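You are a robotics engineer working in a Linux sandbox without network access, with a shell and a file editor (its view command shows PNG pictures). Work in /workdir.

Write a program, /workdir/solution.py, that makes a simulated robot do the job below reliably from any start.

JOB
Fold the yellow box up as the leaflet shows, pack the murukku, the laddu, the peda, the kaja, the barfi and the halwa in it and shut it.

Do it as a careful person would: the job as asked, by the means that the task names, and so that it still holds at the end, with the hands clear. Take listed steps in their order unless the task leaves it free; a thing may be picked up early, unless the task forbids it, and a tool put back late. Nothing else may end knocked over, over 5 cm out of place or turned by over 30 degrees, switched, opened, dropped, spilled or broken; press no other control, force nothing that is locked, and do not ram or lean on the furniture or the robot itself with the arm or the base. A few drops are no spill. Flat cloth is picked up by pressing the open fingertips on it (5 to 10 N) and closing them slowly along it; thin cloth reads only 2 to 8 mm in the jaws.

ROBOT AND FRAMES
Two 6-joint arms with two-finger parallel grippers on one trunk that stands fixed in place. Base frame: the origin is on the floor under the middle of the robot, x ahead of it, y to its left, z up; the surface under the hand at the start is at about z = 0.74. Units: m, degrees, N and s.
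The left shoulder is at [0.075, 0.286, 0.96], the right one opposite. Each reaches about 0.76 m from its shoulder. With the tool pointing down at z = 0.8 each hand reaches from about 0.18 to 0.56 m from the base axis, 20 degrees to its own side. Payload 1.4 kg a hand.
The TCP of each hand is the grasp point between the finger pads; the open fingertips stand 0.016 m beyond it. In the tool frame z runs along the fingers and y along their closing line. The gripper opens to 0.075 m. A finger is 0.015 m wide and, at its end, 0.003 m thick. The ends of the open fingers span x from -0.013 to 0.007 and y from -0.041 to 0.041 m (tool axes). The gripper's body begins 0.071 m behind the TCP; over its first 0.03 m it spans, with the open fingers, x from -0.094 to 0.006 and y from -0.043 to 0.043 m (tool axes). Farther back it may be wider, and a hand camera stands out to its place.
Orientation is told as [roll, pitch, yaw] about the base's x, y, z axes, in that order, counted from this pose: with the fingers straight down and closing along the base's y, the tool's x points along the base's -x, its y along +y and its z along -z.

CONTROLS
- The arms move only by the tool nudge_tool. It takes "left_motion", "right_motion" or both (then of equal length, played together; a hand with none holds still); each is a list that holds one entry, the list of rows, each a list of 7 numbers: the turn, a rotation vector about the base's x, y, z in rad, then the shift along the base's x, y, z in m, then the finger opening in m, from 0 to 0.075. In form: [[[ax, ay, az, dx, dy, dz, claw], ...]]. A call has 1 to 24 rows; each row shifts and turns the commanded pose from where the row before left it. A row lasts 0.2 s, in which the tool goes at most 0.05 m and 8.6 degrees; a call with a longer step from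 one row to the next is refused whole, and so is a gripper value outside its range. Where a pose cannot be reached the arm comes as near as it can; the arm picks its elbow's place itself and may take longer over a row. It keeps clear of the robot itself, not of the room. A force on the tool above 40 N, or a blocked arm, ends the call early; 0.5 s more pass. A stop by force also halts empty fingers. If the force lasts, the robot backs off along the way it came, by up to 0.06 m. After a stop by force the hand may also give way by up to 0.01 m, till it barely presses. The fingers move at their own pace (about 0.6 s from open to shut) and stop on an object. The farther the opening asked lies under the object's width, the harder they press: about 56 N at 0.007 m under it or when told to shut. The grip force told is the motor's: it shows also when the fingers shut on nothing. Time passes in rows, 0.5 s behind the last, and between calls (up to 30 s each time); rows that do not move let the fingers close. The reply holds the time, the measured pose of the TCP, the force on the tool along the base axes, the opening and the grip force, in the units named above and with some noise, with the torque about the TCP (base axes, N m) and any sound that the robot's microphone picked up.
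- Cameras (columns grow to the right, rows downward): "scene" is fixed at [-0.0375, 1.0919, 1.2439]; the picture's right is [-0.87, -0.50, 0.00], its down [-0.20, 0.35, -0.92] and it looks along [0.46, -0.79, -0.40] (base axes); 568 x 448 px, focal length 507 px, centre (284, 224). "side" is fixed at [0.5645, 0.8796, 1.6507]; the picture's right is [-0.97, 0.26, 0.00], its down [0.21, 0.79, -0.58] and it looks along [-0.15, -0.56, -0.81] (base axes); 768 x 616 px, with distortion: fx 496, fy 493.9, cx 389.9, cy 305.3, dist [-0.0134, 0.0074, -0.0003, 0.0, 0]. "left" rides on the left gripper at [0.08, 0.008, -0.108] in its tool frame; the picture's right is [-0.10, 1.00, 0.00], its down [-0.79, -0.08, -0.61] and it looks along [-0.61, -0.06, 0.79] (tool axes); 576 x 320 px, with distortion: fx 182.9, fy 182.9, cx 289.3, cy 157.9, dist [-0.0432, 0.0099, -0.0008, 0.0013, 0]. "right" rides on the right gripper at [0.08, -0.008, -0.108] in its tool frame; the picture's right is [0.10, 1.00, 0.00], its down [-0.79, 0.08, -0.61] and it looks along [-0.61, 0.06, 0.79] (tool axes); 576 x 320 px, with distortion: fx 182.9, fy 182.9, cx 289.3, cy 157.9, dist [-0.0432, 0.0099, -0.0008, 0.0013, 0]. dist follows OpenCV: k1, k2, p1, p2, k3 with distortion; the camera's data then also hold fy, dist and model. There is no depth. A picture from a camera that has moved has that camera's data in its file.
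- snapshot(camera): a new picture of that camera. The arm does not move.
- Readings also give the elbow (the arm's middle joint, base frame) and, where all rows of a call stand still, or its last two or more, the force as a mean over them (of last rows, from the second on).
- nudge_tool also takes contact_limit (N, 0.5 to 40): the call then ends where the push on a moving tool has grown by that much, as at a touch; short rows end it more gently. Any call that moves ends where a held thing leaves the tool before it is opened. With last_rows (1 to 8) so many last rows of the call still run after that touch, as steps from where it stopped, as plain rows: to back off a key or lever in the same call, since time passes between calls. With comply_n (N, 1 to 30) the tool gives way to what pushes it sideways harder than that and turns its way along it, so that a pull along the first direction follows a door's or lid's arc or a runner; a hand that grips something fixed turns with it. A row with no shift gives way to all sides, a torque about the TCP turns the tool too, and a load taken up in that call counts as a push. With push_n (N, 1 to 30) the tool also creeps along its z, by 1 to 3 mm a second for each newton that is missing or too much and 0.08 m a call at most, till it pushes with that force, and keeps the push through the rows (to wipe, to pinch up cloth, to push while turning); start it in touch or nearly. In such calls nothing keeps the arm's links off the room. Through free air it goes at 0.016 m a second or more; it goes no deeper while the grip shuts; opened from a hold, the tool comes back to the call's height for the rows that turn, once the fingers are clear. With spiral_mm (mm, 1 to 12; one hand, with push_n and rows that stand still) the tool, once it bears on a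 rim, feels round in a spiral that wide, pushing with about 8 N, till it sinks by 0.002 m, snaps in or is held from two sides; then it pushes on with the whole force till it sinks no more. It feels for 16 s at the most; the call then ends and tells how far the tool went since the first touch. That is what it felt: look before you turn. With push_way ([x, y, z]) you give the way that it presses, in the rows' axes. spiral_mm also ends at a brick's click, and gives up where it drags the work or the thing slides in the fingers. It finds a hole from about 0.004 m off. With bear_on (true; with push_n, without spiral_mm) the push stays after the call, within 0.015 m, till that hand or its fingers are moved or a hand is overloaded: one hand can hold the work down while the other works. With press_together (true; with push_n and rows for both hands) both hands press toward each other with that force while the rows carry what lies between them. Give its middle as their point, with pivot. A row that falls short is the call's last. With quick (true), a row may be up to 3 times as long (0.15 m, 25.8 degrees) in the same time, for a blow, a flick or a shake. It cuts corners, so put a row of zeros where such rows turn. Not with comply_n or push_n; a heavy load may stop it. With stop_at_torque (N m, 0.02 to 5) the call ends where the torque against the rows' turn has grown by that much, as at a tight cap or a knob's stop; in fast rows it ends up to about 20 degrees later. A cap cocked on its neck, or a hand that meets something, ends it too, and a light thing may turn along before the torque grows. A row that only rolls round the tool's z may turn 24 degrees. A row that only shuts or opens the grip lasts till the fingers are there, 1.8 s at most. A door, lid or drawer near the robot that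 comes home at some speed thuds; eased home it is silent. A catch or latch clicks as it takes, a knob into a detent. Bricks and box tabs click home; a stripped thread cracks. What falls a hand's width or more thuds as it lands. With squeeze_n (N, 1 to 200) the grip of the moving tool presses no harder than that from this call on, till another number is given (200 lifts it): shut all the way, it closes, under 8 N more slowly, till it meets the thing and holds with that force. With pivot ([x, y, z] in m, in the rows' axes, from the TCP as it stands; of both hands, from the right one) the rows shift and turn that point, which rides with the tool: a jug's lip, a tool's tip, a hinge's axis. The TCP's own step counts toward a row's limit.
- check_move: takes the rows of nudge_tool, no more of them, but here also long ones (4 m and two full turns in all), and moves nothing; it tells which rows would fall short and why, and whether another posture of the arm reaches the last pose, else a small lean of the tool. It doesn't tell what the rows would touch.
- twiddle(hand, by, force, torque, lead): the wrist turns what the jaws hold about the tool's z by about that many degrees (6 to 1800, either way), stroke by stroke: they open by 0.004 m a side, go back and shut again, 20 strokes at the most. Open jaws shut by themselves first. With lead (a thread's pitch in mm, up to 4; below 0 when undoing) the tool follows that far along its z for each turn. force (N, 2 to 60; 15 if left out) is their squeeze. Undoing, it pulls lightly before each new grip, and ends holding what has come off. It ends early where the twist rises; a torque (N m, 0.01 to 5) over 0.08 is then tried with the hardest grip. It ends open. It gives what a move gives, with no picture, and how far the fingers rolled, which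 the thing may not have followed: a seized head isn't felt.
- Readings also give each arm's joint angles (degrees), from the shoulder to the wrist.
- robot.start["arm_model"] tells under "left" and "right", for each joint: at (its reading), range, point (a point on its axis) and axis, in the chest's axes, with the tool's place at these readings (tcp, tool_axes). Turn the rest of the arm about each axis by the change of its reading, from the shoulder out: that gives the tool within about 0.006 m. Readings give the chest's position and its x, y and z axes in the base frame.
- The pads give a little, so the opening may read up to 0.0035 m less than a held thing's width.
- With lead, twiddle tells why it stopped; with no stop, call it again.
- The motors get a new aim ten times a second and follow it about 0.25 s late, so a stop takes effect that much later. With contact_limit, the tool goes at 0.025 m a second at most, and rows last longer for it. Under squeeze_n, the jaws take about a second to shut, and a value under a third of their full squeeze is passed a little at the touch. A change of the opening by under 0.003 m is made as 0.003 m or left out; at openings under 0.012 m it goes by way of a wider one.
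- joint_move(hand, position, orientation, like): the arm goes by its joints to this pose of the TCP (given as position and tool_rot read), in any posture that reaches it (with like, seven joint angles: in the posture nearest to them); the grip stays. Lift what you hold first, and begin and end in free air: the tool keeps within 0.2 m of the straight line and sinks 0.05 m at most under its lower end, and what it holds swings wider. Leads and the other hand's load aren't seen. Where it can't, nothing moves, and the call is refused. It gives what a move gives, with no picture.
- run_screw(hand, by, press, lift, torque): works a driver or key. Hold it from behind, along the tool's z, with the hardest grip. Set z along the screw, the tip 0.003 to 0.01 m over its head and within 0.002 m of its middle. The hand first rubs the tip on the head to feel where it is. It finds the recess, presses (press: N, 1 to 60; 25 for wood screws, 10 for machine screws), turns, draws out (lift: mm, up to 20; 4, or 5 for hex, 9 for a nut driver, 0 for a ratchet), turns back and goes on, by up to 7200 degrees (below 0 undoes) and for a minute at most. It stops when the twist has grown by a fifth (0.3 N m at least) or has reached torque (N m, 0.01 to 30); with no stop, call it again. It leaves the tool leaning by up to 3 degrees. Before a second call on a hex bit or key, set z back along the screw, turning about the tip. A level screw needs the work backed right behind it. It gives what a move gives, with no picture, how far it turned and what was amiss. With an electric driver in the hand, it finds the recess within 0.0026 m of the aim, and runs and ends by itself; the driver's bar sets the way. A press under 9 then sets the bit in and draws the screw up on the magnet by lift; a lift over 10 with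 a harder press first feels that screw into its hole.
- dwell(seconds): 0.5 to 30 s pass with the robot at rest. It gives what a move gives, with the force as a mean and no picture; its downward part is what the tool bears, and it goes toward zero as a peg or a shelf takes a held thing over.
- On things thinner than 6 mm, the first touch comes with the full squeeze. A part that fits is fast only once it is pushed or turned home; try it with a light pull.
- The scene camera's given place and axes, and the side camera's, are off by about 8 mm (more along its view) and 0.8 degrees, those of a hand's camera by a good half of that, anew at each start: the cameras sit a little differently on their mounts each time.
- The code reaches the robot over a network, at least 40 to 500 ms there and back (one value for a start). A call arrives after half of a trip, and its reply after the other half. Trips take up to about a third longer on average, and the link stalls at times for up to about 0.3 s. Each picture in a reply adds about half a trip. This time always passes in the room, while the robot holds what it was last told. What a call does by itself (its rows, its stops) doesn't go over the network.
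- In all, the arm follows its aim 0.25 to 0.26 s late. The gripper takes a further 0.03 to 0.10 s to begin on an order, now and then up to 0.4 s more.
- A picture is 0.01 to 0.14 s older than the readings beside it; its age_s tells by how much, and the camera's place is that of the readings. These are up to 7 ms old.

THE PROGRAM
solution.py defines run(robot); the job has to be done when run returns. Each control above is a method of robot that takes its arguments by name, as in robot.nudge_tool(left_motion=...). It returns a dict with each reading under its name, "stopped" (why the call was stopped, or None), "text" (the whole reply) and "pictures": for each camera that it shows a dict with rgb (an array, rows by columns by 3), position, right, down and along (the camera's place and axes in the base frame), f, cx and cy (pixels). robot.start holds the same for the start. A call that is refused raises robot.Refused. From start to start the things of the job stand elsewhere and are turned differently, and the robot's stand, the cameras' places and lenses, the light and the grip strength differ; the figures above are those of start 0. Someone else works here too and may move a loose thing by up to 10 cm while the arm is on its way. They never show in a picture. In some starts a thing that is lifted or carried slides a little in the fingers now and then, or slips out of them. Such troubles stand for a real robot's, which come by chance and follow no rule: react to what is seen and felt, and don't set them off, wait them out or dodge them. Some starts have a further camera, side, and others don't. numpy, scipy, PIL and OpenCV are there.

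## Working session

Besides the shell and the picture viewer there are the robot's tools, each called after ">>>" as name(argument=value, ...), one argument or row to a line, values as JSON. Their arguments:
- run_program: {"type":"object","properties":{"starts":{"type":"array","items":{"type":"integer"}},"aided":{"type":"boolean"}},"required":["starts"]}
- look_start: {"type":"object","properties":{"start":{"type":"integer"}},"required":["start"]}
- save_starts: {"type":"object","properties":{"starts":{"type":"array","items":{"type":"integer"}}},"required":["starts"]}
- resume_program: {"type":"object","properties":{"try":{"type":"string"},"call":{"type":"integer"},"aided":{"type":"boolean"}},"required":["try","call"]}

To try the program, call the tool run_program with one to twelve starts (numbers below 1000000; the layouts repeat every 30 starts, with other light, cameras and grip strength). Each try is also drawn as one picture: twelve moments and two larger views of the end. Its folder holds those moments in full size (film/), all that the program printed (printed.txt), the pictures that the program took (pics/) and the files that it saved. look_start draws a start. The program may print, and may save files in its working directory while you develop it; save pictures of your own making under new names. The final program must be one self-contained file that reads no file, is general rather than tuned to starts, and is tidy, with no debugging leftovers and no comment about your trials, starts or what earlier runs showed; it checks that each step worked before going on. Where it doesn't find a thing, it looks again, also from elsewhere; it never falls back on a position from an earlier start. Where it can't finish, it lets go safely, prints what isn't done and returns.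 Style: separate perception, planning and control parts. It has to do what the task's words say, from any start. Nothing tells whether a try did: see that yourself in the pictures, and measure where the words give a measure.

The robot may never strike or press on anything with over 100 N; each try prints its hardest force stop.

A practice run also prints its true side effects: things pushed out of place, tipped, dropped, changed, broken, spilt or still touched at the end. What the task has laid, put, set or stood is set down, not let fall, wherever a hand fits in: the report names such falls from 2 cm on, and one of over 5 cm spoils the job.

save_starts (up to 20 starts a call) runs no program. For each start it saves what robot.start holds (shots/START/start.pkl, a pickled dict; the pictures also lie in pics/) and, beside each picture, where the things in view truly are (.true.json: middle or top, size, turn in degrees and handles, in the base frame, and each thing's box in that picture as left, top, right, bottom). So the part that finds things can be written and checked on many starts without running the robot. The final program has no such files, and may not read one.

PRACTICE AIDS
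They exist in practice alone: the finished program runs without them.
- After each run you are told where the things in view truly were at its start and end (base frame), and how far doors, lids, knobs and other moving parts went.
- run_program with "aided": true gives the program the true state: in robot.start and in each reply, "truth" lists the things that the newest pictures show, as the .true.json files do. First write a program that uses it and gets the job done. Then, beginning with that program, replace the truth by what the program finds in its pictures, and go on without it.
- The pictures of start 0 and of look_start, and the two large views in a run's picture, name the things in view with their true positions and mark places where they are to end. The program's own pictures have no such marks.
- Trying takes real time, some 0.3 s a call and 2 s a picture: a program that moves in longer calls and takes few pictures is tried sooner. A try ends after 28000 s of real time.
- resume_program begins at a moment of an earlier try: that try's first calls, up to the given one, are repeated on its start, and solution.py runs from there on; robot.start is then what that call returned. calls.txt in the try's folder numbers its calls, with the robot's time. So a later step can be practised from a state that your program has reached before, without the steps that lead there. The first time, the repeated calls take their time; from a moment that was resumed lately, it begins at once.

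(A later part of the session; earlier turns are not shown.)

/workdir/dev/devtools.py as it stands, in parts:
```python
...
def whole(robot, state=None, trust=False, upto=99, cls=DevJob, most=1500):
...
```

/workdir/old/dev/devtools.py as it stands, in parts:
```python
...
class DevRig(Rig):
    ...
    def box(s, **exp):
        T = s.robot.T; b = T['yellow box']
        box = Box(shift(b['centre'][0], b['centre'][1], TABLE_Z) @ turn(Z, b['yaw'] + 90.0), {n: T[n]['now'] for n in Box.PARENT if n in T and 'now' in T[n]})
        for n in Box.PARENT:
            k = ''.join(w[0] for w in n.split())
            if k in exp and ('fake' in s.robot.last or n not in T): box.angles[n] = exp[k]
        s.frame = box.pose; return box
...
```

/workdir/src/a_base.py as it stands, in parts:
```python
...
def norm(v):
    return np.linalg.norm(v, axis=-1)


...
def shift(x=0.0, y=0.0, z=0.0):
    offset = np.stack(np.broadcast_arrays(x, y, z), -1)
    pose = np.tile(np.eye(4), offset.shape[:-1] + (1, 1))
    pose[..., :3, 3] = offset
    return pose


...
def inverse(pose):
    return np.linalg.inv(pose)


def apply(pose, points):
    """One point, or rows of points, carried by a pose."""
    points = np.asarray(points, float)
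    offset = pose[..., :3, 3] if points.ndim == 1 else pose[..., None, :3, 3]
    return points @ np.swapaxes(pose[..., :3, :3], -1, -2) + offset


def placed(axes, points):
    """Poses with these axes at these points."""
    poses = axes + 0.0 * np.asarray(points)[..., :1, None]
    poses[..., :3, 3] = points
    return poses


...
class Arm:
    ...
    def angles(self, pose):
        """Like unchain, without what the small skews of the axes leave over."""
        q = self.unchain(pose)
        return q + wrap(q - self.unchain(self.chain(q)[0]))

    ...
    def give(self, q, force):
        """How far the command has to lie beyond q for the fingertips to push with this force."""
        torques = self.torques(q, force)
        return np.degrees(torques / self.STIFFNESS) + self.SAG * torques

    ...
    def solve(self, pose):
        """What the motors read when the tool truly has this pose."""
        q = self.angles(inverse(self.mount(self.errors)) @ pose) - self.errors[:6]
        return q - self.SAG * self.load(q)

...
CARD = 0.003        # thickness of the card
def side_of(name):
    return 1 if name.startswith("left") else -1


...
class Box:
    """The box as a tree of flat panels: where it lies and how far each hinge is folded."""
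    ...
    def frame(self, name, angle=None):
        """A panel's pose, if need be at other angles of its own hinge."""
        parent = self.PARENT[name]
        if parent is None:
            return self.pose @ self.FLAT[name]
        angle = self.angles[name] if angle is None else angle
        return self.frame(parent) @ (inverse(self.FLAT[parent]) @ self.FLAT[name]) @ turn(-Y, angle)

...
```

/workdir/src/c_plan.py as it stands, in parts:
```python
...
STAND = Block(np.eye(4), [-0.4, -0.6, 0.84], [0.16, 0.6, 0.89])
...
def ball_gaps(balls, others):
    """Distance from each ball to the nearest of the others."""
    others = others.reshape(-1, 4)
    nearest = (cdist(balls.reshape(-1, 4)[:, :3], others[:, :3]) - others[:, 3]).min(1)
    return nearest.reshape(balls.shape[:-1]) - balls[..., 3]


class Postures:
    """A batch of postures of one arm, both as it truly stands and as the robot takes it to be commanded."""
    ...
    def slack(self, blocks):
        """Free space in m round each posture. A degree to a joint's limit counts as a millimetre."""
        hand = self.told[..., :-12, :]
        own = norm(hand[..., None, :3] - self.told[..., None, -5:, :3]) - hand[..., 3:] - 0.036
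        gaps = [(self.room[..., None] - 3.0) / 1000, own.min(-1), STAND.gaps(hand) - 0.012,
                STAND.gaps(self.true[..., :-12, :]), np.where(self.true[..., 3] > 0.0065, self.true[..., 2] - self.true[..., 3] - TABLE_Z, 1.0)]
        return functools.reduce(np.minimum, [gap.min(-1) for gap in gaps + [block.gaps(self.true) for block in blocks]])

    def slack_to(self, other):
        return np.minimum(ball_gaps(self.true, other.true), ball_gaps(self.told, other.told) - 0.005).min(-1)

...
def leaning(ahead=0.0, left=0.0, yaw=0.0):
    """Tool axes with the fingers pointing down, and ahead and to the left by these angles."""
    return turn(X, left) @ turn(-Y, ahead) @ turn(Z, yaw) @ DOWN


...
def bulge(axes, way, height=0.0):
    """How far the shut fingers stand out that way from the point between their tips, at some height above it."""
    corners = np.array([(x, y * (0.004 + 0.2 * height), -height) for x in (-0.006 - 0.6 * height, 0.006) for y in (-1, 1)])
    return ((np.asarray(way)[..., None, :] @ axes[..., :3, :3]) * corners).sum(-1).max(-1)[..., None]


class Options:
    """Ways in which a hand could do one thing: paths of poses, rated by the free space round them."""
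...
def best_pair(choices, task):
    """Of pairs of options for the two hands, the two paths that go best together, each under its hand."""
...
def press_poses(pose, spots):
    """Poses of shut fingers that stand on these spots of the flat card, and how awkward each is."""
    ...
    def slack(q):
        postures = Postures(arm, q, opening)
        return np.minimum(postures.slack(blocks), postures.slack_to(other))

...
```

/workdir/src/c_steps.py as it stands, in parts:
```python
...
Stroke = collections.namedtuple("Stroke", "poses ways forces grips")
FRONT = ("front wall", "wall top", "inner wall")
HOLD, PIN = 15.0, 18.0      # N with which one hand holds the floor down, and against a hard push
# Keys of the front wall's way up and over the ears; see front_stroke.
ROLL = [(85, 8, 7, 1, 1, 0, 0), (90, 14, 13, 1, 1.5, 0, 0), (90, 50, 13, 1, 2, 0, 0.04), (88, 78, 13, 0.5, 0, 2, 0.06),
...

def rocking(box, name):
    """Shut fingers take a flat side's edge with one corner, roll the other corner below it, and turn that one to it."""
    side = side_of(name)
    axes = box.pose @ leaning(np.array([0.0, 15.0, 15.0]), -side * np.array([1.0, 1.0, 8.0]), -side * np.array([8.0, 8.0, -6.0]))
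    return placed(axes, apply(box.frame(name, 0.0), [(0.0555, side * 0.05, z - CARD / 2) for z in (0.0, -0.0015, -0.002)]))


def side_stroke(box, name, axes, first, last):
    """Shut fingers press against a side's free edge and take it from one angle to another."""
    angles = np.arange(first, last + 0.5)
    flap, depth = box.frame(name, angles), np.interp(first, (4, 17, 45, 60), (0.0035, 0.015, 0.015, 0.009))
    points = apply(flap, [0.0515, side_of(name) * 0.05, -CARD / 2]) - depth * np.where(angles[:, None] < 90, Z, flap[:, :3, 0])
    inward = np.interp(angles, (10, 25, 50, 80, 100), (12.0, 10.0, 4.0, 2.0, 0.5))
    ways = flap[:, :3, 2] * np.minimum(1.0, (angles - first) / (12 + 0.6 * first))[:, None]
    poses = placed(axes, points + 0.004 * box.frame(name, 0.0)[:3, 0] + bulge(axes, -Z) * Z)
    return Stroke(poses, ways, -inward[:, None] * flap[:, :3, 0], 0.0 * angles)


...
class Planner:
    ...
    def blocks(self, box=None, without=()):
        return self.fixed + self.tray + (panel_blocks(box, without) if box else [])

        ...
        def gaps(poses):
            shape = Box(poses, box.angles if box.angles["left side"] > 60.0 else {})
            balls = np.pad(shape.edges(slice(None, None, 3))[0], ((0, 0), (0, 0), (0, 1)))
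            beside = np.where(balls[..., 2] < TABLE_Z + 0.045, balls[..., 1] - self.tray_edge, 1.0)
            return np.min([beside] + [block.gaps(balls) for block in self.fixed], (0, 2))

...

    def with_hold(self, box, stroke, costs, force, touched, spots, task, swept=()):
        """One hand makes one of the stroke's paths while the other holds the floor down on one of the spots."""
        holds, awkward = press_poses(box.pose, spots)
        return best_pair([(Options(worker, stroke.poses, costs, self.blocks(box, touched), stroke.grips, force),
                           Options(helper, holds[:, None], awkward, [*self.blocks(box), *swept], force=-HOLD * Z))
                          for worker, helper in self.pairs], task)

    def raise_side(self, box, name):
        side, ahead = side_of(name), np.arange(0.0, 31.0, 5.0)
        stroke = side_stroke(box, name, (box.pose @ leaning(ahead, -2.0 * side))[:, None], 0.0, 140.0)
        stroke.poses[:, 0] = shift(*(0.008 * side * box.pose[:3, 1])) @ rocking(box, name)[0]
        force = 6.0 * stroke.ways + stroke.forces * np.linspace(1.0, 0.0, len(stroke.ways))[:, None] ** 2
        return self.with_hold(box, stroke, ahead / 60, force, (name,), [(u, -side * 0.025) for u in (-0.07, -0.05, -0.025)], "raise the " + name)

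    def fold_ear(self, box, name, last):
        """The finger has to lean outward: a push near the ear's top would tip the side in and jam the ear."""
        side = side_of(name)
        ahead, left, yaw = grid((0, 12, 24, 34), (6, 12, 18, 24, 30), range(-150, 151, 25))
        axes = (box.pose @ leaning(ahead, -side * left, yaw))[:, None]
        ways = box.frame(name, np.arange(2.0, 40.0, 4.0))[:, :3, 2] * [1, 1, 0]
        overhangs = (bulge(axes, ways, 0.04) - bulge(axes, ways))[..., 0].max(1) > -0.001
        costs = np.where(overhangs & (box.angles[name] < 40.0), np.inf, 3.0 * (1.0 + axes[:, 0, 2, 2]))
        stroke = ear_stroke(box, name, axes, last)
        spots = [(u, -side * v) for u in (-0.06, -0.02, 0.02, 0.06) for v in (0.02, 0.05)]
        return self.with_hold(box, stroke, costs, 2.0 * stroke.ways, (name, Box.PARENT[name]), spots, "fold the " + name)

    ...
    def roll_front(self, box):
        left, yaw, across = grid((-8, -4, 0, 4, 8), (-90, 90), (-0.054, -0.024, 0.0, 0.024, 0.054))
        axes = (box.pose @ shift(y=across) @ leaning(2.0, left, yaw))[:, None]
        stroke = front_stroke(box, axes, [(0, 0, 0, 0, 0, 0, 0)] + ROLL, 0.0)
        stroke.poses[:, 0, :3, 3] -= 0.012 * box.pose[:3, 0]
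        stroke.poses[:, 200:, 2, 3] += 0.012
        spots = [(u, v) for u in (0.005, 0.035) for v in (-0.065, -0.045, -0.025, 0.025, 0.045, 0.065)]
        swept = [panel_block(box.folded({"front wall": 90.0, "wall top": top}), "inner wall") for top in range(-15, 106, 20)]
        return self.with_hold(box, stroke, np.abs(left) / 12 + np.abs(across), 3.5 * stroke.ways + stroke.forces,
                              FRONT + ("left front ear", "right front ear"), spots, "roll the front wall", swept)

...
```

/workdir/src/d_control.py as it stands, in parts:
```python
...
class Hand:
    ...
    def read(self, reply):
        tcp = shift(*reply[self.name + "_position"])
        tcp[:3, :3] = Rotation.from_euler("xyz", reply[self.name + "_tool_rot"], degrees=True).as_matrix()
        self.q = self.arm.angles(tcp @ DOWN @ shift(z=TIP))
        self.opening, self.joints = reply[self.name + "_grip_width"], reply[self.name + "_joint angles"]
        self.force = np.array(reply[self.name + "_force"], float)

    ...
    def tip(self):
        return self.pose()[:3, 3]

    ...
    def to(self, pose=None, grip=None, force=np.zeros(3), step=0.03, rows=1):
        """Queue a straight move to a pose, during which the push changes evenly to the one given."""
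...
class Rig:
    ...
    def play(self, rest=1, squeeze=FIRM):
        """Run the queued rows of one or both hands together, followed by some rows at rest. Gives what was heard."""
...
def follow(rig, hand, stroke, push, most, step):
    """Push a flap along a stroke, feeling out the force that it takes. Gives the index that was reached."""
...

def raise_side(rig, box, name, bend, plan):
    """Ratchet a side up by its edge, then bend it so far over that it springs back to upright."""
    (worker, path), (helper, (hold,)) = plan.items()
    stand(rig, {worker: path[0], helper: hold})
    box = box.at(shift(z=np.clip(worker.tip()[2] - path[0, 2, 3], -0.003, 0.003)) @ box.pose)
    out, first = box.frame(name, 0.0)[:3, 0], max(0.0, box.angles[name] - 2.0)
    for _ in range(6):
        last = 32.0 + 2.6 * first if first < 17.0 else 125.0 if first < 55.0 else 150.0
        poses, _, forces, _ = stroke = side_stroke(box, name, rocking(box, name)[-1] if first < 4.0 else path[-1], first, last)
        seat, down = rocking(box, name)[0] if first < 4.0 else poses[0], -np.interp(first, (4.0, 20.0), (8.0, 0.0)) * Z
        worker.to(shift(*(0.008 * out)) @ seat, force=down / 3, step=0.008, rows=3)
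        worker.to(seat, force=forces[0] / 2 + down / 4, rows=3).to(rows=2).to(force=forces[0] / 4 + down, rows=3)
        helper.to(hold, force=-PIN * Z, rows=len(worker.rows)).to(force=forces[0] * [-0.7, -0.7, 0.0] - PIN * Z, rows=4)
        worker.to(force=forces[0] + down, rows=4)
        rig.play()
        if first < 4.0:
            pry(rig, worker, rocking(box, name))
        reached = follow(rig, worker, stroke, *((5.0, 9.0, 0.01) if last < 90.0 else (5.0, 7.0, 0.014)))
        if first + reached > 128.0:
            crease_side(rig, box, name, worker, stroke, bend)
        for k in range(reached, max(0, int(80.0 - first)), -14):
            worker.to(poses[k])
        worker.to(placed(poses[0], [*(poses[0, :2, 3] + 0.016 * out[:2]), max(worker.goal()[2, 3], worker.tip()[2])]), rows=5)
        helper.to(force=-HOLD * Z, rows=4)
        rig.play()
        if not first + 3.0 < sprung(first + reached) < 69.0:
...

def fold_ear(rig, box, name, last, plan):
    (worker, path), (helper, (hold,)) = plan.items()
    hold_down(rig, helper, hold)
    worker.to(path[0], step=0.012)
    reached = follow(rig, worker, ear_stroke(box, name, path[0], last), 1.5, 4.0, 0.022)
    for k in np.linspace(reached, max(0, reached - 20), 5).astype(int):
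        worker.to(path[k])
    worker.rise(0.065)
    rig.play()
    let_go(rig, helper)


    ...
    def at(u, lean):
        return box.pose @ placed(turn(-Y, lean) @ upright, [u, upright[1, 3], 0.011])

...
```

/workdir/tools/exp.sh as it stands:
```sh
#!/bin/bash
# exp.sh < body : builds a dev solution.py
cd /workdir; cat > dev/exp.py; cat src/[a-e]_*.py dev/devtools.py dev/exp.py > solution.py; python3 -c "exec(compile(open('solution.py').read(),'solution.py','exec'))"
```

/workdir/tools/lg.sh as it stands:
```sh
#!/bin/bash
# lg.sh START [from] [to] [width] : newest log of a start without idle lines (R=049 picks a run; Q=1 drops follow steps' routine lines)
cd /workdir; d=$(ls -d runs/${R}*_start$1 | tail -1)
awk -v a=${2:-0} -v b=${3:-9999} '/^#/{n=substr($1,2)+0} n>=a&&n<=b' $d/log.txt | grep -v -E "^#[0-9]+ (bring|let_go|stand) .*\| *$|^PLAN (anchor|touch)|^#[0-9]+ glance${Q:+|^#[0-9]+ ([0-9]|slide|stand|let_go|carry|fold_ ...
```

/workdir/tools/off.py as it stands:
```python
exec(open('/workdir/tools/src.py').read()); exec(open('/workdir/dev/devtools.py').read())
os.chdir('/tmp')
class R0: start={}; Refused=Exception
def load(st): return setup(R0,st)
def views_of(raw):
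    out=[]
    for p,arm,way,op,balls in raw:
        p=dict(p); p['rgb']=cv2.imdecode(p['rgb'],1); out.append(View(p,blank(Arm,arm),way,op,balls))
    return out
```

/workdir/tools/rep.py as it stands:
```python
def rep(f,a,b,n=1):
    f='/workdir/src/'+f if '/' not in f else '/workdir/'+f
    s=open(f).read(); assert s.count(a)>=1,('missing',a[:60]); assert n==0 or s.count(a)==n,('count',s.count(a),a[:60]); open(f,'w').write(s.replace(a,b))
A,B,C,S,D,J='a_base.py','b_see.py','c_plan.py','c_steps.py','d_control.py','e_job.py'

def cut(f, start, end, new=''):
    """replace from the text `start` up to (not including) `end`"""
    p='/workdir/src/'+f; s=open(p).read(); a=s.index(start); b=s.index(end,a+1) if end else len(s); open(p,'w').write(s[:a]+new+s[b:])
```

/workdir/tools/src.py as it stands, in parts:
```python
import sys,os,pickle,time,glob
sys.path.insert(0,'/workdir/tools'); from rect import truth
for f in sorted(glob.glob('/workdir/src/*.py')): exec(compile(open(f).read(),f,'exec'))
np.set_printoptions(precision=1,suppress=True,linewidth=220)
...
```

```bash
cd /workdir; R=059 tools/lg.sh 1 0 400 60 | grep STOP | head -5; python3 - <<'E'
exec(open('/workdir/tools/rep.py').read())
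cut(S,'def rocking','def side_stroke','''def rocking(box, name):
    """Shut fingers that stand on the table lift a flat side's edge with one corner and turn the other one, below it, to it."""
    side = side_of(name)
    axes = box.pose @ leaning(np.array([0.0, 17.0, 17.0]), -side * np.array([1.0, 1.0, 4.0]), -side * np.array([8.0, 8.0, -6.0]))
    return placed(axes, apply(box.frame(name, 0.0), [0.0555, side * 0.05, -CARD / 2]) + bulge(axes, -Z) * Z)


''')
rep(S,"(0.0035, 0.015, 0.015, 0.009)","(0.003, 0.015, 0.015, 0.009)")
rep(S,"(12.0, 10.0, 4.0, 2.0, 0.5))","(13.0, 10.5, 4.0, 2.0, 0.5))")
cut(D,'def pry','def raise_side')
cut(D,'        seat, down = rocking','        reached = follow(rig, worker, stroke, *((5.0','''        seat, *rocks = rocking(box, name) if first < 4.0 else poses[:1]
        down = -np.interp(first, (12.0, 20.0), (5.0, 0.0)) * Z
        worker.to(shift(*(0.006 * out)) @ seat, force=down, step=0.008, rows=3).to(seat, force=down, rows=3)
        helper.to(hold, force=-PIN * Z, rows=len(worker.rows)).to(force=forces[0] * [-0.65, -0.65, 0.0] - PIN * Z, rows=6)
        worker.to(force=forces[0] + down, rows=6)
        if rocks: rig.play()  # DEV
        for pose in rocks:
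            worker.to(force=forces[0] + down / 2, rows=2).to(pose, force=worker.push, rows=8)
            rig.play()  # DEV
        worker.to(force=worker.push)  # DEV
        rig.play()
''')
rep(S,"shift(*(0.008 * side * box.pose[:3, 1])) @ rocking","shift(*(0.007 * side * box.pose[:3, 1])) @ rocking")
E
ls runs/061_start1/state*; tools/exp.sh <<'E'
def run(robot): whole(robot, state='061_start1/state69.pkl', upto=2, most=260)
E
```

```text
#17 STOP bring the move was stopped: row 15 (row 15: the arm
#57 STOP pry 2.0 16.8 the move was stopped: stopped in row 4
#75 STOP pry 0.5 15.6 the move was stopped: stopped in row 4
#94 STOP pry 2.0 16.7 the move was stopped: stopped in row 4
#113 STOP pry 2.0 16.3 the move was stopped: stopped in row 
runs/061_start1/state111.pkl
runs/061_start1/state122.pkl
runs/061_start1/state133.pkl
runs/061_start1/state145.pkl
runs/061_start1/state157.pkl
runs/061_start1/state168.pkl
runs/061_start1/state180.pkl
runs/061_start1/state191.pkl
runs/061_start1/state203.pkl
runs/061_start1/state31.pkl
runs/061_start1/state45.pkl
runs/061_start1/state57.pkl
runs/061_start1/state69.pkl
runs/061_start1/state81.pkl
runs/061_start1/state96.pkl
```

>>> resume_program(
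  try="061_start1",
  call=69,
  aided=true,
)

```text
start 1: the program ran to its end; ended at 535 s after 239 calls; force stops 0; side effects: none; picture: runs/062_start1/film.png
truly, at the start (base frame, m): yellow box middle [0.296, 0.237, 0.741], turned -68.0 degrees; murukku middle [0.344, 0.005, 0.753], turned -105.0 degrees; yellow box inside top [0.298, 0.238, 0.743], turned -68.0 degrees; laddu middle [0.344, -0.085, 0.761], turned -98.0 degrees; peda middle [0.43, 0.005, 0.753], turned -91.0 degrees; kaja middle [0.43, -0.085, 0.753], turned -84.0 degrees; barfi middle [0.516, 0.005, 0.753], turned -77.0 degrees; halwa middle [0.516, -0.085, 0.754], turned -70.0 degrees; yellow box right side middle [0.341, 0.123, 0.741], turned to 0.0 degrees (shut 90.0, open 0.0); yellow box right back ear middle [0.445, 0.165, 0.741], turned to 0.0 degrees (shut 90.0, open 0.0); yellow box back wall middle [0.401, 0.278, 0.741], turned to -0.0 degrees (shut 90.0, open 0.0); yellow box right front ear middle [0.237, 0.082, 0.741], turned to -0.0 degrees (shut 90.0, open 0.0); yellow box front wall middle [0.192, 0.196, 0.741], turned to -0.0 degrees (shut 90.0, open 0.0); yellow box wall top middle [0.165, 0.185, 0.741], turned to -0.0 degrees (shut 90.0, open 0.0); yellow box right lid wing middle [0.545, 0.215, 0.741], turned to 0.0 degrees (shut 90.0, open 0.0); dishcloth middle [0.356, -0.347, 0.759], its own corners [[0.314, -0.324, 0.741], [0.311, -0.403, 0.747], [0.453, -0.394, 0.742], [0.5, -0.272, 0.741]], 27% lying open
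truly, at the end (base frame, m): yellow box middle [0.374, 0.201, 0.741], turned -82.0 degrees; murukku middle [0.344, 0.005, 0.753], turned -105.0 degrees; yellow box inside top [0.375, 0.201, 0.743], turned -82.0 degrees; laddu middle [0.344, -0.085, 0.761], turned -98.0 degrees; peda middle [0.43, 0.005, 0.753], turned -91.0 degrees; kaja middle [0.43, -0.085, 0.753], turned -84.0 degrees; barfi middle [0.516, 0.005, 0.753], turned -77.0 degrees; halwa middle [0.516, -0.085, 0.754], turned -70.0 degrees; dishcloth middle [0.356, -0.347, 0.759], its own corners [[0.314, -0.324, 0.741], [0.311, -0.403, 0.747], [0.453, -0.394, 0.742], [0.5, -0.272, 0.741]], 27% lying open; yellow box left side middle [0.357, 0.322, 0.742], turned to 0.8 degrees (shut 90.0, open 0.0); yellow box left front ear middle [0.245, 0.306, 0.742], turned to 0.0 degrees (shut 90.0, open 0.0); yellow box left back ear middle [0.467, 0.337, 0.742], turned to 0.0 degrees (shut 90.0, open 0.0); yellow box front wall middle [0.262, 0.185, 0.742], turned to 0.0 degrees (shut 90.0, open 0.0); yellow box wall top middle [0.234, 0.181, 0.742], turned to 0.0 degrees (shut 90.0, open 0.0); yellow box inner wall middle [0.206, 0.177, 0.742], turned to 0.0 degrees (shut 90.0, open 0.0); yellow box back wall middle [0.485, 0.216, 0.741], turned to -0.0 degrees (shut 90.0, open 0.0)
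truly, parts that move: yellow box right side turns from 90 (shut) to 0 (open) degrees: 0 at the start, 0 to 155.5 on the way, 88.7 at the end; yellow box right back ear turns from 90 (shut) to 0 (open) degrees: 0 at the start, -31.7 to 0 on the way, -31.7 at the end; yellow box back wall turns from 90 (shut) to 0 (open) degrees: -0 at the start, -0 to -0 on the way, -0 at the end; yellow box right front ear turns from 90 (shut) to 0 (open) degrees: -0 at the start, -58.6 to -0 on the way, -31.5 at the end; yellow box front wall turns from 90 (shut) to 0 (open) degrees: -0 at the start, -0 to -0 on the way, 0 at the end; yellow box wall top turns from 90 (shut) to 0 (open) degrees: -0 at the start, -0 to -0 on the way, 0 at the end; yellow box right lid wing turns from 90 (shut) to 0 (open) degrees: 0 at the start, 0 to 0 on the way, 0 at the end; yellow box left side turns from 90 (shut) to 0 (open) degrees: 0 at the start, 0 to 2.8 on the way, 0.8 at the end
Trying again: the move was stopped: row 3 (row 3: the arm would meet the robot's body; short by 0.008 m and 7.0 degrees)
Trying again: the move was stopped: row 3 (row 3: the arm would meet the robot's body; short by 0.007 m and 6.0 degrees)
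Trying again: the move was stopped: row 3 (row 3: the arm would meet the robot's body; short by 0.007 m and 6.0 degrees)
Trying again: the move was stopped: row 3 (row 3: the arm would meet the robot's body; short by 0.006 m and 6.0 degrees)
Trying again: the move was stopped: row 3 (row 3: the arm would meet the robot's body; short by 0.005 m and 6.0 degrees)
Trying again: the move was stopped: row 3 (row 3: the arm would meet the robot's body; short by 0.006 m and 6.0 degrees)
Trying again: the move was stopped: row 3 (row 3: the arm would meet the robot's body; short by 0.006 m and 6.0 degrees)
GAVE UP raise the left side it did not work, though tried again and again
```

```bash
cd /workdir; R=062 tools/lg.sh 1 69 135 150 | grep -v -E "retreat|FAIL|slide"
```

```text
#70 bring l -25,25,65 e -1,-2,0 F -2,0,-0 | 368,236,3 
#74 stand l -25,25,5 e -1,-1,-1 F 1,-1,6 r -50,-159,0 e -2,0,1 F 0,0,9 | 368,237,2 
#75 raise_side l -25,25,5 e -1,-2,-1 F 1,9,16 r -50,-152,0 e -3,2,0 F -2,-14,0
#76 raise_side r -50,-152,2 e -5,2,0 F 2,-8,2 | 367,237,2 rs=3 
#77 raise_side r -50,-152,2 e -5,3,-1 F 2,-8,2
#78 raise_side r -50,-152,2 e -5,3,-1 F 2,-8,1
#79 12/32 t5.0 r -50,-151,10 e -4,6,4 F 0,-11,-4 | rs=18 
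#80 30/32 t4.3 r -50,-146,25 e -8,5,-7 F 1,-7,-4 | 365,237,1 rs=22 
#81 32/32 t4.9 r -50,-145,27 e -8,4,-6 F 0,-7,-4 | rs=25 
#82 32/32 t5.4 r -50,-145,27 e -8,4,-4 F 0,-8,-2 | rs=28 
#83 raise_side l -25,25,5 e -4,-2,0 F 0,-4,11 r -50,-168,27 e 3,7,-1 F 2,2,-1 | rs=9 
#84 raise_side l -25,25,5 e -3,-2,-1 F 2,8,16 r -50,-151,2 e -4,5,1 F 0,-14,1 | 365,238,0 
#85 12/49 t5.0 r -50,-149,13 e -3,7,0 F 0,-8,-1 | rs=20 
#86 27/49 t4.6 r -50,-142,25 e -2,3,-6 F 1,-6,-4 | rs=27 
#87 35/49 t5.1 r -50,-138,30 e -2,4,-3 F -2,-7,-2 | rs=38 
#88 48/49 t5.0 r -50,-128,37 e -2,2,-1 F -2,-8,-2 | rs=51 
#89 raise_side l -25,25,5 e -4,-2,-1 F 0,-2,10 r -50,-167,37 e 1,1,-1 F 2,2,-1 | rs=22 
#90 raise_side l -25,25,5 e -3,-1,-1 F 3,7,17 r -50,-146,12 e 0,3,-1 F 0,-10,4 | rs=19 
#91 16/96 t5.0 r -50,-138,24 e 1,1,-1 F 0,-7,0 | rs=32 
#92 32/96 t5.0 r -50,-127,33 e 2,0,2 F -2,-9,0 | rs=49 
#93 49/96 t4.9 r -50,-113,38 e 2,-10,0 F -1,-10,0 | rs=57 
#94 55/96 t6.1 r -50,-108,40 e 3,0,6 F -1,-7,2 | rs=76 
#95 76/96 t5.9 r -50,-93,39 e 4,9,6 F -1,-7,2 | rs=104 
#96 96/96 t5.1 r -50,-81,34 e 3,0,1 F -2,-7,2 | rs=111 
#97 raise_side l -25,25,5 e -3,-2,-1 F 0,-3,12 r -50,-162,39 e -1,1,-2 F 2,2,-1 | rs=56 
#98 raise_side l -25,25,5 e -4,-1,-1 F -1,1,17 r -50,-123,41 e 3,0,1 F 0,-2,2
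#99 16/84 t5.0 r -50,-109,45 e 3,-2,3 F -2,-5,2 | rs=71 
#100 33/84 t5.1 r -50,-95,46 e 4,4,6 F -2,-6,2 | rs=94 
#101 56/84 t4.7 r -50,-79,40 e 3,0,1 F -3,-7,2 | rs=111 
#102 74/84 t4.8 r -50,-69,32 e 3,-2,2 F -2,-8,4 | rs=128 
#103 84/84 t5.2 r -50,-64,26 e 3,-3,4 F -1,-6,5 | rfe=-1 rs=135 
#104 84/84 t5.9 r -50,-64,26 e 2,-4,3 F 1,-3,6 | rfe=-3 rs=136 
#105 84/84 t6.6 r -50,-64,26 e 1,-4,3 F 1,-3,8 | rfe=-6 rs=138 
#106 84/84 t7.0 r -50,-64,26 e 1,-4,3 F 0,-2,6 | rfe=-7 
#107 84/84 t7.0 r -50,-64,26 e 2,-4,2 F 0,-2,8 | rfe=-10 rs=139 
#108 146 crease 7.0 r -50,-64,26 e 2,-4,1 F 0,-5,6 | rs=140 
#109 145 crease 8.2 r -50,-64,26 e 2,-3,1 F 1,-4,8 | rfe=-14 rs=142 
#110 147 crease 9.4 r -50,-64,26 e 1,-3,1 F 1,-7,8 | rfe=-15 
#111 147 crease 10.6 r -50,-64,26 e 1,-3,0 F 0,-5,9 | rfe=-18 rs=143 
#112 147 crease 11.8 r -50,-64,26 e 1,-1,0 F 2,-3,14 | rfe=-24 rs=146 
#113 150 crease 13.0 r -50,-64,26 e 1,-1,-1 F 0,-6,11 | rfe=-28 rs=147 
#114 151 crease 14.2 r -50,-64,26 e 1,-1,-2 F 0,-9,12 | rfe=-29 
#115 151 crease 15.4 r -50,-64,26 e 1,0,-2 F 0,-8,12 | rfe=-31 rs=148 
#116 151 crease 16.6 r -50,-64,26 e 1,0,-2 F 0,-8,14 | rfe=-38 rs=150 
#117 153 crease 17.8 r -50,-64,26 e 1,2,-6 F 2,-7,12 | rfe=-59 rs=156 
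PLAN bent 159 for 156
#118 raise_side l -25,25,5 e -4,-1,-1 F 1,-1,9 r -50,-139,46 e -2,2,-2 F 1,3,-1 | rfe=-32 rs=90 
#120 bring l -37,9,138 e -1,0,0 F 3,1,1 | rbe=-32 
#123 LOOK 324/340 359,242,1 e -1,0,1 rs=90(-0) rfe=-32(-1) rbe=-32(-0)
#123 DONE raise the right side t=207 real=122 cpu=3
PLAN raise the left side l0:0.99 r90:0.96 gap 25
#129 raise_side l -50,152,0 e -1,-1,0 F 0,15,10 r -70,-25,5 e -1,-1,-1 F -1,-8,14
#130 raise_side l -50,152,2 e -6,-2,-1 F 0,11,4 | 364,238,0 ls=2 
#132 STOP raise_side the move was stopped: row 3 (row 3: the arm would meet the robot's body; short by 0.008 m and 7.0 degrees)
```

```bash
cd /workdir; python3 - <<'E'
exec(open('/workdir/tools/off.py').read())
job,rig=load('062_start1/state123.pkl'); box=job.box; h=rig.hands[0]
P=rocking(box,'left side'); f=-13*box.pose[:3,1]-2.5*Z
q=h.arm.solve(P); print(q.round(), (q+h.arm.give(q,f)).round(), h.arm.limits.T)
ps=Postures(h.arm,q,0.0,f); print(ps.slack([])*1000, STAND.gaps(ps.told[...,:-12,:]).min(-1)*1000)
hand=ps.told[...,:-12,:]; own=norm(hand[...,None,:3]-ps.told[...,None,-5:,:3])-hand[...,3:]-.036; print(own.min((-1,-2))*1000)
plan=job.planner.raise_side(box,'left side'); (w,_),(hp,(hold,))=plan.items()
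o=Postures(hp.arm,hp.arm.solve(hold),0.0,8.4*box.pose[:3,1]-18*Z); print('to other',ps.slack_to(o)*1000, ball_gaps(ps.told,o.told).min(-1)*1000, ball_gaps(ps.told,o.told).argmin(-1))
E
```

```text
[[-18.  27. 128.  22.  88. -25.]
 [-21.  15. 146.  -0.  82. -28.]
 [-26.  17. 144.   2.  78. -17.]] [[-15.  28. 130.  26.  75. -22.]
 [-19.  17. 148.   6.  70. -24.]
 [-23.  18. 146.   9.  67. -14.]] [[-148.  -88.    2.  -88.    2. -118.]
 [ 173.  118.  175.   88.  178.  118.]]
[ 14.4 -25.  -29.6] [ 26.4 -13.  -17.6]
[118.4 109.2  93.3]
to other [62.5 60.8 82.8] [67.5 65.8 87.8] [22 22 22]
```

```bash
cd /workdir; python3 - <<'E'
exec(open('/workdir/tools/rep.py').read())
rep(S,"def rocking(box, name):","def rocking(box, name, along):")
rep(S,"[0.0555, side * 0.05, -CARD / 2]","[0.0555, -side * along, -CARD / 2]")
rep(S,'''    points = apply(flap, [0.0515, side_of(name) * 0.05, -CARD / 2]) - depth * np.where(angles[:, None] < 90, Z, flap[:, :3, 0])
''','''    points = (apply(flap, [0.0515, 0.0, -CARD / 2]) + (inverse(box.pose) @ axes)[..., 0, 3:] * box.pose[:3, 0]
              - depth * np.where(angles[:, None] < 90, Z, flap[:, :3, 0]))
''')
cut(S,'    def with_hold','    def fold_ear','''    def with_hold(self, box, stroke, costs, force, touched, spots, swept=()):
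        """Options for one hand to make one of the stroke's paths and for the other to hold the floor down on one of the spots."""
        holds, awkward = press_poses(box.pose, spots)
        return [(Options(worker, stroke.poses, costs, self.blocks(box, touched), stroke.grips, force),
                 Options(helper, holds[:, None], awkward, [*self.blocks(box), *swept], force=-HOLD * Z)) for worker, helper in self.pairs]

    def raise_side(self, box, name):
        side, ahead, choices = side_of(name), np.arange(0.0, 31.0, 5.0), []
        for along in (-0.015, -0.05):
            stroke = side_stroke(box, name, (box.pose @ shift(along) @ leaning(ahead, -2.0 * side))[:, None], 0.0, 140.0)
            stroke = Stroke(stroke.poses[:, SIDE_KEYS], *(part[SIDE_KEYS] for part in stroke[1:]))
            stroke.poses[:, 1:4] = rocking(box, name, along)
            stroke.poses[:, 0] = shift(*(0.007 * side * box.pose[:3, 1])) @ stroke.poses[:, 1]
            spots = [(along + offset, -side * 0.025) for offset in (-0.025, 0.0, 0.025)]
            choices += self.with_hold(box, stroke, ahead / 60, 6.0 * stroke.ways + stroke.forces, (name,), spots)
        return best_pair(choices, "raise the " + name)

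''')
rep(S,'''return self.with_hold(box, stroke, costs, 2.0 * stroke.ways, (name, Box.PARENT[name]), spots, "fold the " + name)''',
 '''return best_pair(self.with_hold(box, stroke, costs, 2.0 * stroke.ways, (name, Box.PARENT[name]), spots), "fold the " + name)''')
rep(S,'''        return self.with_hold(box, stroke, np.abs(left) / 12 + np.abs(across), 3.5 * stroke.ways + stroke.forces,
                              FRONT + ("left front ear", "right front ear"), spots, "roll the front wall", swept)''',
'''        return best_pair(self.with_hold(box, stroke, np.abs(left) / 12 + np.abs(across), 3.5 * stroke.ways + stroke.forces,
                                        FRONT + ("left front ear", "right front ear"), spots, swept), "roll the front wall")''')
rep(S,'# Keys of the front wall','SIDE_KEYS = [0, 0, 0, 0, 14, 35, 60, 90, 115, 140]      # the angles of a side at which the hands\' room is checked\n# Keys of the front wall')
rep(D,'''    box = box.at(shift(z=np.clip(worker.tip()[2] - path[0, 2, 3], -0.003, 0.003)) @ box.pose)
''','''    level = shift(z=np.clip(worker.tip()[2] - path[0, 2, 3], -0.003, 0.003))
    box, path = box.at(level @ box.pose), level @ path
''')
rep(D,"side_stroke(box, name, rocking(box, name)[-1] if first < 4.0 else path[-1], first, last)","side_stroke(box, name, path[3 if first < 4.0 else -1], first, last)")
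rep(D,"rocking(box, name) if first < 4.0 else poses[:1]","path[1:4] if first < 4.0 else poses[:1]")
E
(U=2 python3 tools/dry.py 0 2 4 18 & U=2 python3 tools/dry.py 1 10 5 6; wait); for s in 0 1 2 4 5 6 10 18; do grep -h -E "PLAN (raise)|FAIL|GAVE|CRASH|Error" /tmp/dry/$s/log.txt | uniq | sed 's/PLAN raise the//' | tr '\n' ';'; echo; done
```

```text
1 calls 123 t 234 cpu 7 365,236,0
0 calls 122 t 223 cpu 8 365,136,0
10 calls 118 t 213 cpu 5 365,256,0
2 calls 121 t 219 cpu 7 365,192,0
5 calls 122 t 220 cpu 7 365,136,0
4 calls 122 t 224 cpu 7 365,184,0
6 calls 119 t 220 cpu 7 365,188,0
18 calls 119 t 217 cpu 5 365,236,0
 right side r0:0.77 l56:0.96 gap 30; left side l0:1.00 r92:0.95 gap 28;
 right side r5:0.35 l55:0.96 gap 25; left side l0:1.00 r239:0.93 gap 32;
 right side r2:0.83 l54:0.96 gap 27; left side l0:1.00 r91:0.96 gap 29;
 right side r0:0.64 l55:0.96 gap 26; left side l0:1.00 r91:0.96 gap 29;
 right side r0:0.81 l56:0.96 gap 27; left side l0:1.00 r92:0.95 gap 27;
 right side r1:0.75 l54:0.96 gap 28; left side l0:1.00 r91:0.96 gap 29;
 right side r6:0.12 l53:0.98 gap 25; left side l0:0.78 r237:0.93 gap 33;
 right side r5:0.33 l55:0.96 gap 25; left side l0:1.00 r239:0.93 gap 32;
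```

```bash
cd /workdir; sed -n 1,215p src/b_see.py
```

```text
# ======================================================================== perception

# Colours as log(red / green) and log(blue / green).
TINTS = [("table", -0.09, -0.11), ("tray", 0.28, -0.02), ("tray", 0.42, 0.0), ("white", 0.0, -0.05), ("cream", 0.09, -0.29),
         ("red", 0.78, -0.25), ("brown", 0.31, -0.62), ("brown", 0.34, -0.88), ("brown", 0.44, -0.7),
         ("card", 0.14, -0.72), ("card", 0.19, -0.92), ("card", 0.25, -1.2)]
# For each sweet: its colour, and how square it is from above and from the side (2 is round).
LOOKS = {"murukku": (0.31, -0.64, 2, 2), "laddu": (0.33, -0.9, 2, 2), "peda": (0.09, -0.3, 2, 3),
         "kaja": (0.39, -0.6, 3, 5), "barfi": (0.02, -0.1, 8, 12), "halwa": (0.82, -0.33, 8, 6)}
CELL = 0.004                    # width of the cells into which the table top is divided
STAND_EDGE = (0.16, 0.84)       # x and z of the lower front edge of the robot's stand
WOBBLE = np.array([0.0007] * 3 + [0.17] * 3)    # how far a camera may be off its calibrated pose


def told_pose(picture):
    pose = shift(*picture["position"])
    pose[:3, :3] = Rotation.from_matrix(np.array([picture["right"], picture["down"], picture["along"]], float).T).as_matrix()
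    return pose


def table_cells(height):
    x, y = np.mgrid[0.2:0.85:CELL, -0.6:0.75:CELL]
    return np.dstack([x, y, np.full(x.shape, height)])


def twist(first, second):
    """The small motion between two poses, as a shift and a turn (rad) about the base's origin."""
    motion = second @ inverse(first)
    return np.concatenate([motion[..., :3, 3], motion[..., [2, 0, 1], [1, 2, 0]]], -1)


def twists(function, values, spreads):
    """How the pose that a function gives moves when each value changes by its spread."""
    return twist(function(values), np.array([function(values + 1e-4 * step) for step in np.diag(spreads)])) / 1e-4


class View:
    """A picture of a hand's camera. Balls (x, y, z, radius) cover what the other arm hides."""

    def __init__(self, picture, arm, way, opening, balls):
        self.arm, self.way = arm, way
        self.q = arm.angles(told_pose(picture) @ inverse(arm.eye))
        self.focal, self.centre = np.array([picture["f"], picture["fy"]]), np.array([picture["cx"], picture["cy"]]) - 0.5
        self.distortion = np.array(picture["dist"], float)
        self.wobble = np.zeros(6)
        self.settle()
        red, green, blue = cv2.split(cv2.GaussianBlur(np.asarray(picture["rgb"], np.float32), (0, 0), 0.8) + 4.0)
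        self.tint = np.log(np.dstack([red / green, blue / green]))
        self.seen = self.unhidden(opening, balls)
        self.tint -= self.cast()
        self.chroma = red - blue
        self.yellow = np.where(self.tint[..., 1] < -0.48, 1.0, -1.0) * self.seen
        disc = cv2.getStructuringElement(cv2.MORPH_ELLIPSE, (9, 9))
        self.grooves = cv2.morphologyEx(np.log(np.maximum(self.chroma, 4.0)), cv2.MORPH_BLACKHAT, disc)
        self.grooves *= cv2.morphologyEx(self.yellow, cv2.MORPH_CLOSE, disc) > 0.0

    def camera(self, errors, wobble):
        return self.arm.camera(self.q, self.way, errors) @ shift(*wobble[:3]) @ turn_by(wobble[3:])

    def settle(self):
        self.pose = self.camera(self.arm.errors, self.wobble)

    def cast(self):
        """The picture's colour cast, judged by the table top."""
        cells = table_cells(TABLE_Z)[:130:3, 40:-40:3]
        cells = cells[self.sample(self.seen, cells) > 0.0]
        casts = np.transpose([self.sample(self.tint[..., k], cells) for k in range(2)]) - TINTS[0][1:]
        casts = casts[norm(casts) < 0.22]
        return np.median(casts, 0) if len(casts) > 60 else 0.0

    def unhidden(self, opening, balls):
        mask = np.ones(self.tint.shape[:2], np.uint8)
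        finger = np.array([(0.004, 0, 0.002), (-0.01, 0, 0.002), (0.006, 0.022, -0.076), (0.006, 0, -0.076), (-0.09, 0, -0.071),
                           (-0.09, 0.02, -0.076)]) + opening / 2 * Y
        palm = np.transpose(grid((0.006, -0.05), (-0.046, 0.046), (-0.073, -0.136)))
        for part in (finger, finger * [1, -1, 1], palm):
            cv2.fillConvexPoly(mask, cv2.convexHull(self.pixels(apply(self.arm.pose(self.q, self.way), part)).astype(np.int32)), 0)
        for ball in balls[apply(inverse(self.pose), balls[:, :3])[:, 2] > 0.02]:
            rim = ball[:3] + (ball[3] + 0.008) * unit(np.transpose(grid(*[(-1, 0, 1)] * 3)))
            cv2.fillConvexPoly(mask, cv2.convexHull(self.pixels(rim).astype(np.int32)), 0)
        return cv2.erode(mask, np.ones((13, 13), np.uint8), borderValue=0).astype(np.float32)

    def pixels(self, points):
        local = (points - self.pose[:3, 3]) @ self.pose[:3, :3]
        x, y = np.moveaxis(local[..., :2] / np.maximum(local[..., 2:], 0.2 * norm(local)[..., None]), -1, 0)
        (k1, k2, p1, p2, k3), square = self.distortion, np.minimum(x * x + y * y, 4.0)
        gain = 1.0 + square * (k1 + square * (k2 + square * k3))
        return self.centre + self.focal * np.stack([x * gain + 2 * p1 * x * y + p2 * (square + 2 * x * x),
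                                                    y * gain + 2 * p2 * x * y + p1 * (square + 2 * y * y)], -1)

    def point(self, pixel, height):
        """What a pixel shows if it lies at that height."""
        flat = cv2.undistortPoints(((pixel - self.centre) / self.focal).reshape(1, 1, 2), np.eye(3), self.distortion)
        ray = self.pose[:3, :3] @ np.r_[flat.ravel(), 1.0]
        return self.pose[:3, 3] + ray * (height - self.pose[2, 3]) / min(ray[2], -1e-3)

    def sample(self, image, points, order=0):
        return map_coordinates(image, np.moveaxis(self.pixels(points)[..., ::-1], -1, 0), order=order)

    def labels(self):
        return cdist(self.tint.reshape(-1, 2), [tint[1:] for tint in TINTS]).argmin(1).reshape(self.seen.shape)

    def coloured(self, *colours):
        return np.array([tint[0] in colours for tint in TINTS], np.uint8)[self.labels] * (self.seen > 0.0)

    def cover(self, box):
        """The pixels that the box would cover."""
        mask = np.zeros_like(self.seen)
        for name in Box.PANELS:
            cv2.fillPoly(mask, [(8 * self.pixels(box.corners(name))).astype(np.int32)], 1.0, shift=3)
        return mask

    def outlines(self, box, chosen):
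        """Edge samples on the panels' near faces, their ways out, a pixel's step across them, and which face upward."""
        points, outward, normals = box.edges(chosen)
        rays = points - self.pose[:3, 3]
        across = unit(cross(rays, cross(outward, normals)))
        across *= (np.sign((across * outward).sum(-1)) * norm(rays) / self.focal[0])[..., None]
        rims = (outward[..., 2] > 0.6) & box.moved_by(("left side", "right side"))[chosen]
        return points - CARD / 2 * np.sign((normals * rays).sum(-1))[..., None] * normals, points, outward, across, rims


def evidence(view, box, chosen, slack):
    """For each edge sample: 1 where the picture shows it within so many pixels, -1 where it shows no card."""
    faces, middles, outward, across, rims = view.outlines(box, chosen)
    inside = view.sample(view.yellow, faces - slack * norm(across)[..., None] * outward)
    shown = (inside > 0.0) & (view.sample(view.yellow, faces + (slack + 1.0) * across) < 0.0)
    if rims.any():
        grooves = cv2.dilate(view.grooves, np.ones((int(slack) // 2 * 2 + 1,) * 2, np.uint8))
        shown = np.maximum(shown, rims * np.clip(view.sample(grooves, middles) / 0.3, 0.0, 1.5))
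    return shown - 1.0 * (inside < 0.0)


def match_edges(view, box, chosen, reach):
    """Look for the box's outline and rims within so many pixels.

    Gives the samples that should show, their places, a pixel's step across them and how many steps off they
    were found (nan if not at all).
    """
    faces, middles, _, across, rims = view.outlines(box, chosen)
    outer = view.sample(view.cover(box), faces + 4.0 * across) == 0
    rise = (STAND_EDGE[1] - faces[:, 2]) / (view.pose[2, 3] - faces[:, 2])
    clear = faces[:, 0] + rise.clip(0.0, 1.0) * (view.pose[0, 3] - faces[:, 0]) > STAND_EDGE[0] + 0.015
    used = (outer | rims) & clear & (view.sample(view.seen, faces + 4.0 * across) * view.sample(view.seen, faces - 3.0 * across) > 0.0)
    points, across, outer = np.where(outer[:, None], faces, middles)[used], across[used], outer[used]
    steps = np.arange(-reach - 3.0, reach + 4.1, 0.5)
    lines = points[:, None] + steps[:, None] * across[:, None]
    yellow, chroma, grooves = view.sample(view.yellow, lines), view.sample(view.chroma, lines, 1), view.sample(view.grooves, lines, 1)
    response = np.where(outer[:, None], (chroma[:, 4:-10] - chroma[:, 8:-6]) / 8.0, grooves[:, 6:-8] / 0.15)
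    valid = ~outer[:, None] | (yellow[:, 2:-12] > 0.0) & (yellow[:, 14:] < 0.0)
    before, middle, after = response[:, :-2], response[:, 1:-1], response[:, 2:]
    peaks = valid[:, 1:-1] & (middle > 1.0) & (middle >= before) & (middle > after)
    best = np.arange(len(points)), (peaks * middle * np.exp(-(steps[7:-9] / reach) ** 2)).argmax(1)
    offsets = (steps[7:-9] + 0.25 * (before - after) / np.minimum(before + after - 2 * middle, -1e-6))[best]
    return np.flatnonzero(chosen)[used], points, across, np.where(peaks[best], offsets, np.nan)


def fit_box(views, box, spreads, reaches, chosen=None, calibrate=False):
    """Fit the box's pose, the hinges that are given a spread and, if asked, the arms' errors to the pictures.

    Gives the box and, for each edge sample, how often it should have shown and how often it did.
    """
    chosen = np.ones(len(Box.OWNERS), bool) if chosen is None else chosen
    arms = list(dict.fromkeys(view.arm for view in views)) if calibrate else []
    scale, start = np.r_[0.03, 0.03, 10.0, list(spreads.values())], box
    moved = np.transpose([np.ones(len(chosen))] * 3 + [Box.moved_by((name,)) for name in spreads])
    state = np.concatenate([0.0 * scale] + [(arm.errors - Arm.ERROR_MEAN) / Arm.ERROR_SPREAD for arm in arms]
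                           + [view.wobble / WOBBLE for view in views])
    own, *slots = np.split(np.arange(len(state)), np.cumsum([len(scale)] + [17] * len(arms) + [6] * (len(views) - 1)))
    slots, sways = dict(zip(arms + views, slots)), {}
    for view in views:
        sways[view] = np.zeros((len(state), 6))
        sways[view][slots[view]] = twists(functools.partial(view.camera, view.arm.errors), view.wobble, WOBBLE)
        if calibrate:
            sways[view][slots[view.arm]] = twists(functools.partial(view.camera, wobble=view.wobble), view.arm.errors, Arm.ERROR_SPREAD)
    for reach in reaches:
        motions = np.r_[twists(lambda move: shift(*move[:2]) @ box.pose @ turn(Z, move[2]), np.zeros(3), scale[:3]),
                        np.reshape([twists(lambda angle: box.frame(name, angle[0]), np.zeros(1), [spread]) for name, spread in spreads.items()], (-1, 6))]
        slopes, misses, due, shown = [], [], np.zeros(len(chosen)), np.zeros(len(chosen))
        for view in views:
            samples, points, across, offsets = match_edges(view, box, chosen, reach)
            pulls = np.c_[across, cross(points, across)] / norm(across)[:, None] ** 2
            slope = -pulls @ sways[view].T
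            slope[:, own] = pulls @ motions.T * moved[samples]
            slopes.append(slope[np.isfinite(offsets)])
            misses.append(offsets[np.isfinite(offsets)])
            due[samples] += 1
            shown[samples] += np.abs(offsets) < 2.0
        slopes, misses, noise = np.concatenate(slopes), np.concatenate(misses), max(0.5, reach / 6)
        step = np.zeros(len(state))
        for width in (4.0, 3.0, 2.0, 1.0, 1.0, 1.0):
            weighted = slopes.T / (1.0 + ((misses - slopes @ step) / (noise * width)) ** 2) / (2.0 * noise) ** 2
            step = np.linalg.solve(weighted @ slopes + np.eye(len(state)), weighted @ misses - state)
        state = state + step
        x, y, yaw, *folds = state[own] * scale
        box = Box(shift(x, y) @ start.pose @ turn(Z, yaw), start.angles | {name: start.angles[name] + fold for name, fold in zip(spreads, folds)})
        for arm in arms:
            arm.errors = Arm.ERROR_MEAN + Arm.ERROR_SPREAD * state[slots[arm]]
        for view in views:
            view.wobble = WOBBLE * state[slots[view]]
            view.settle()
    return box, due, shown


def search_box(views, box, chosen, reach):
    """The box's pose on a coarse grid round the one given that fits the pictures best."""
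    chosen = chosen & (np.arange(len(chosen)) % 6 == 0)
    for step, count, slack in ((0.02, int(reach / 0.02), 12.0), (0.007, 3, 5.0)):
        x, y, yaw = grid(*[step * np.arange(-count, count + 1)] * 2, 350.0 * step * np.arange(-4, 5))
        poses = shift(x, y) @ box.pose @ turn(Z, yaw)
        box = box.at(poses[sum(evidence(view, box.at(poses), chosen, slack).sum(1) for view in views).argmax()])
    return box
```

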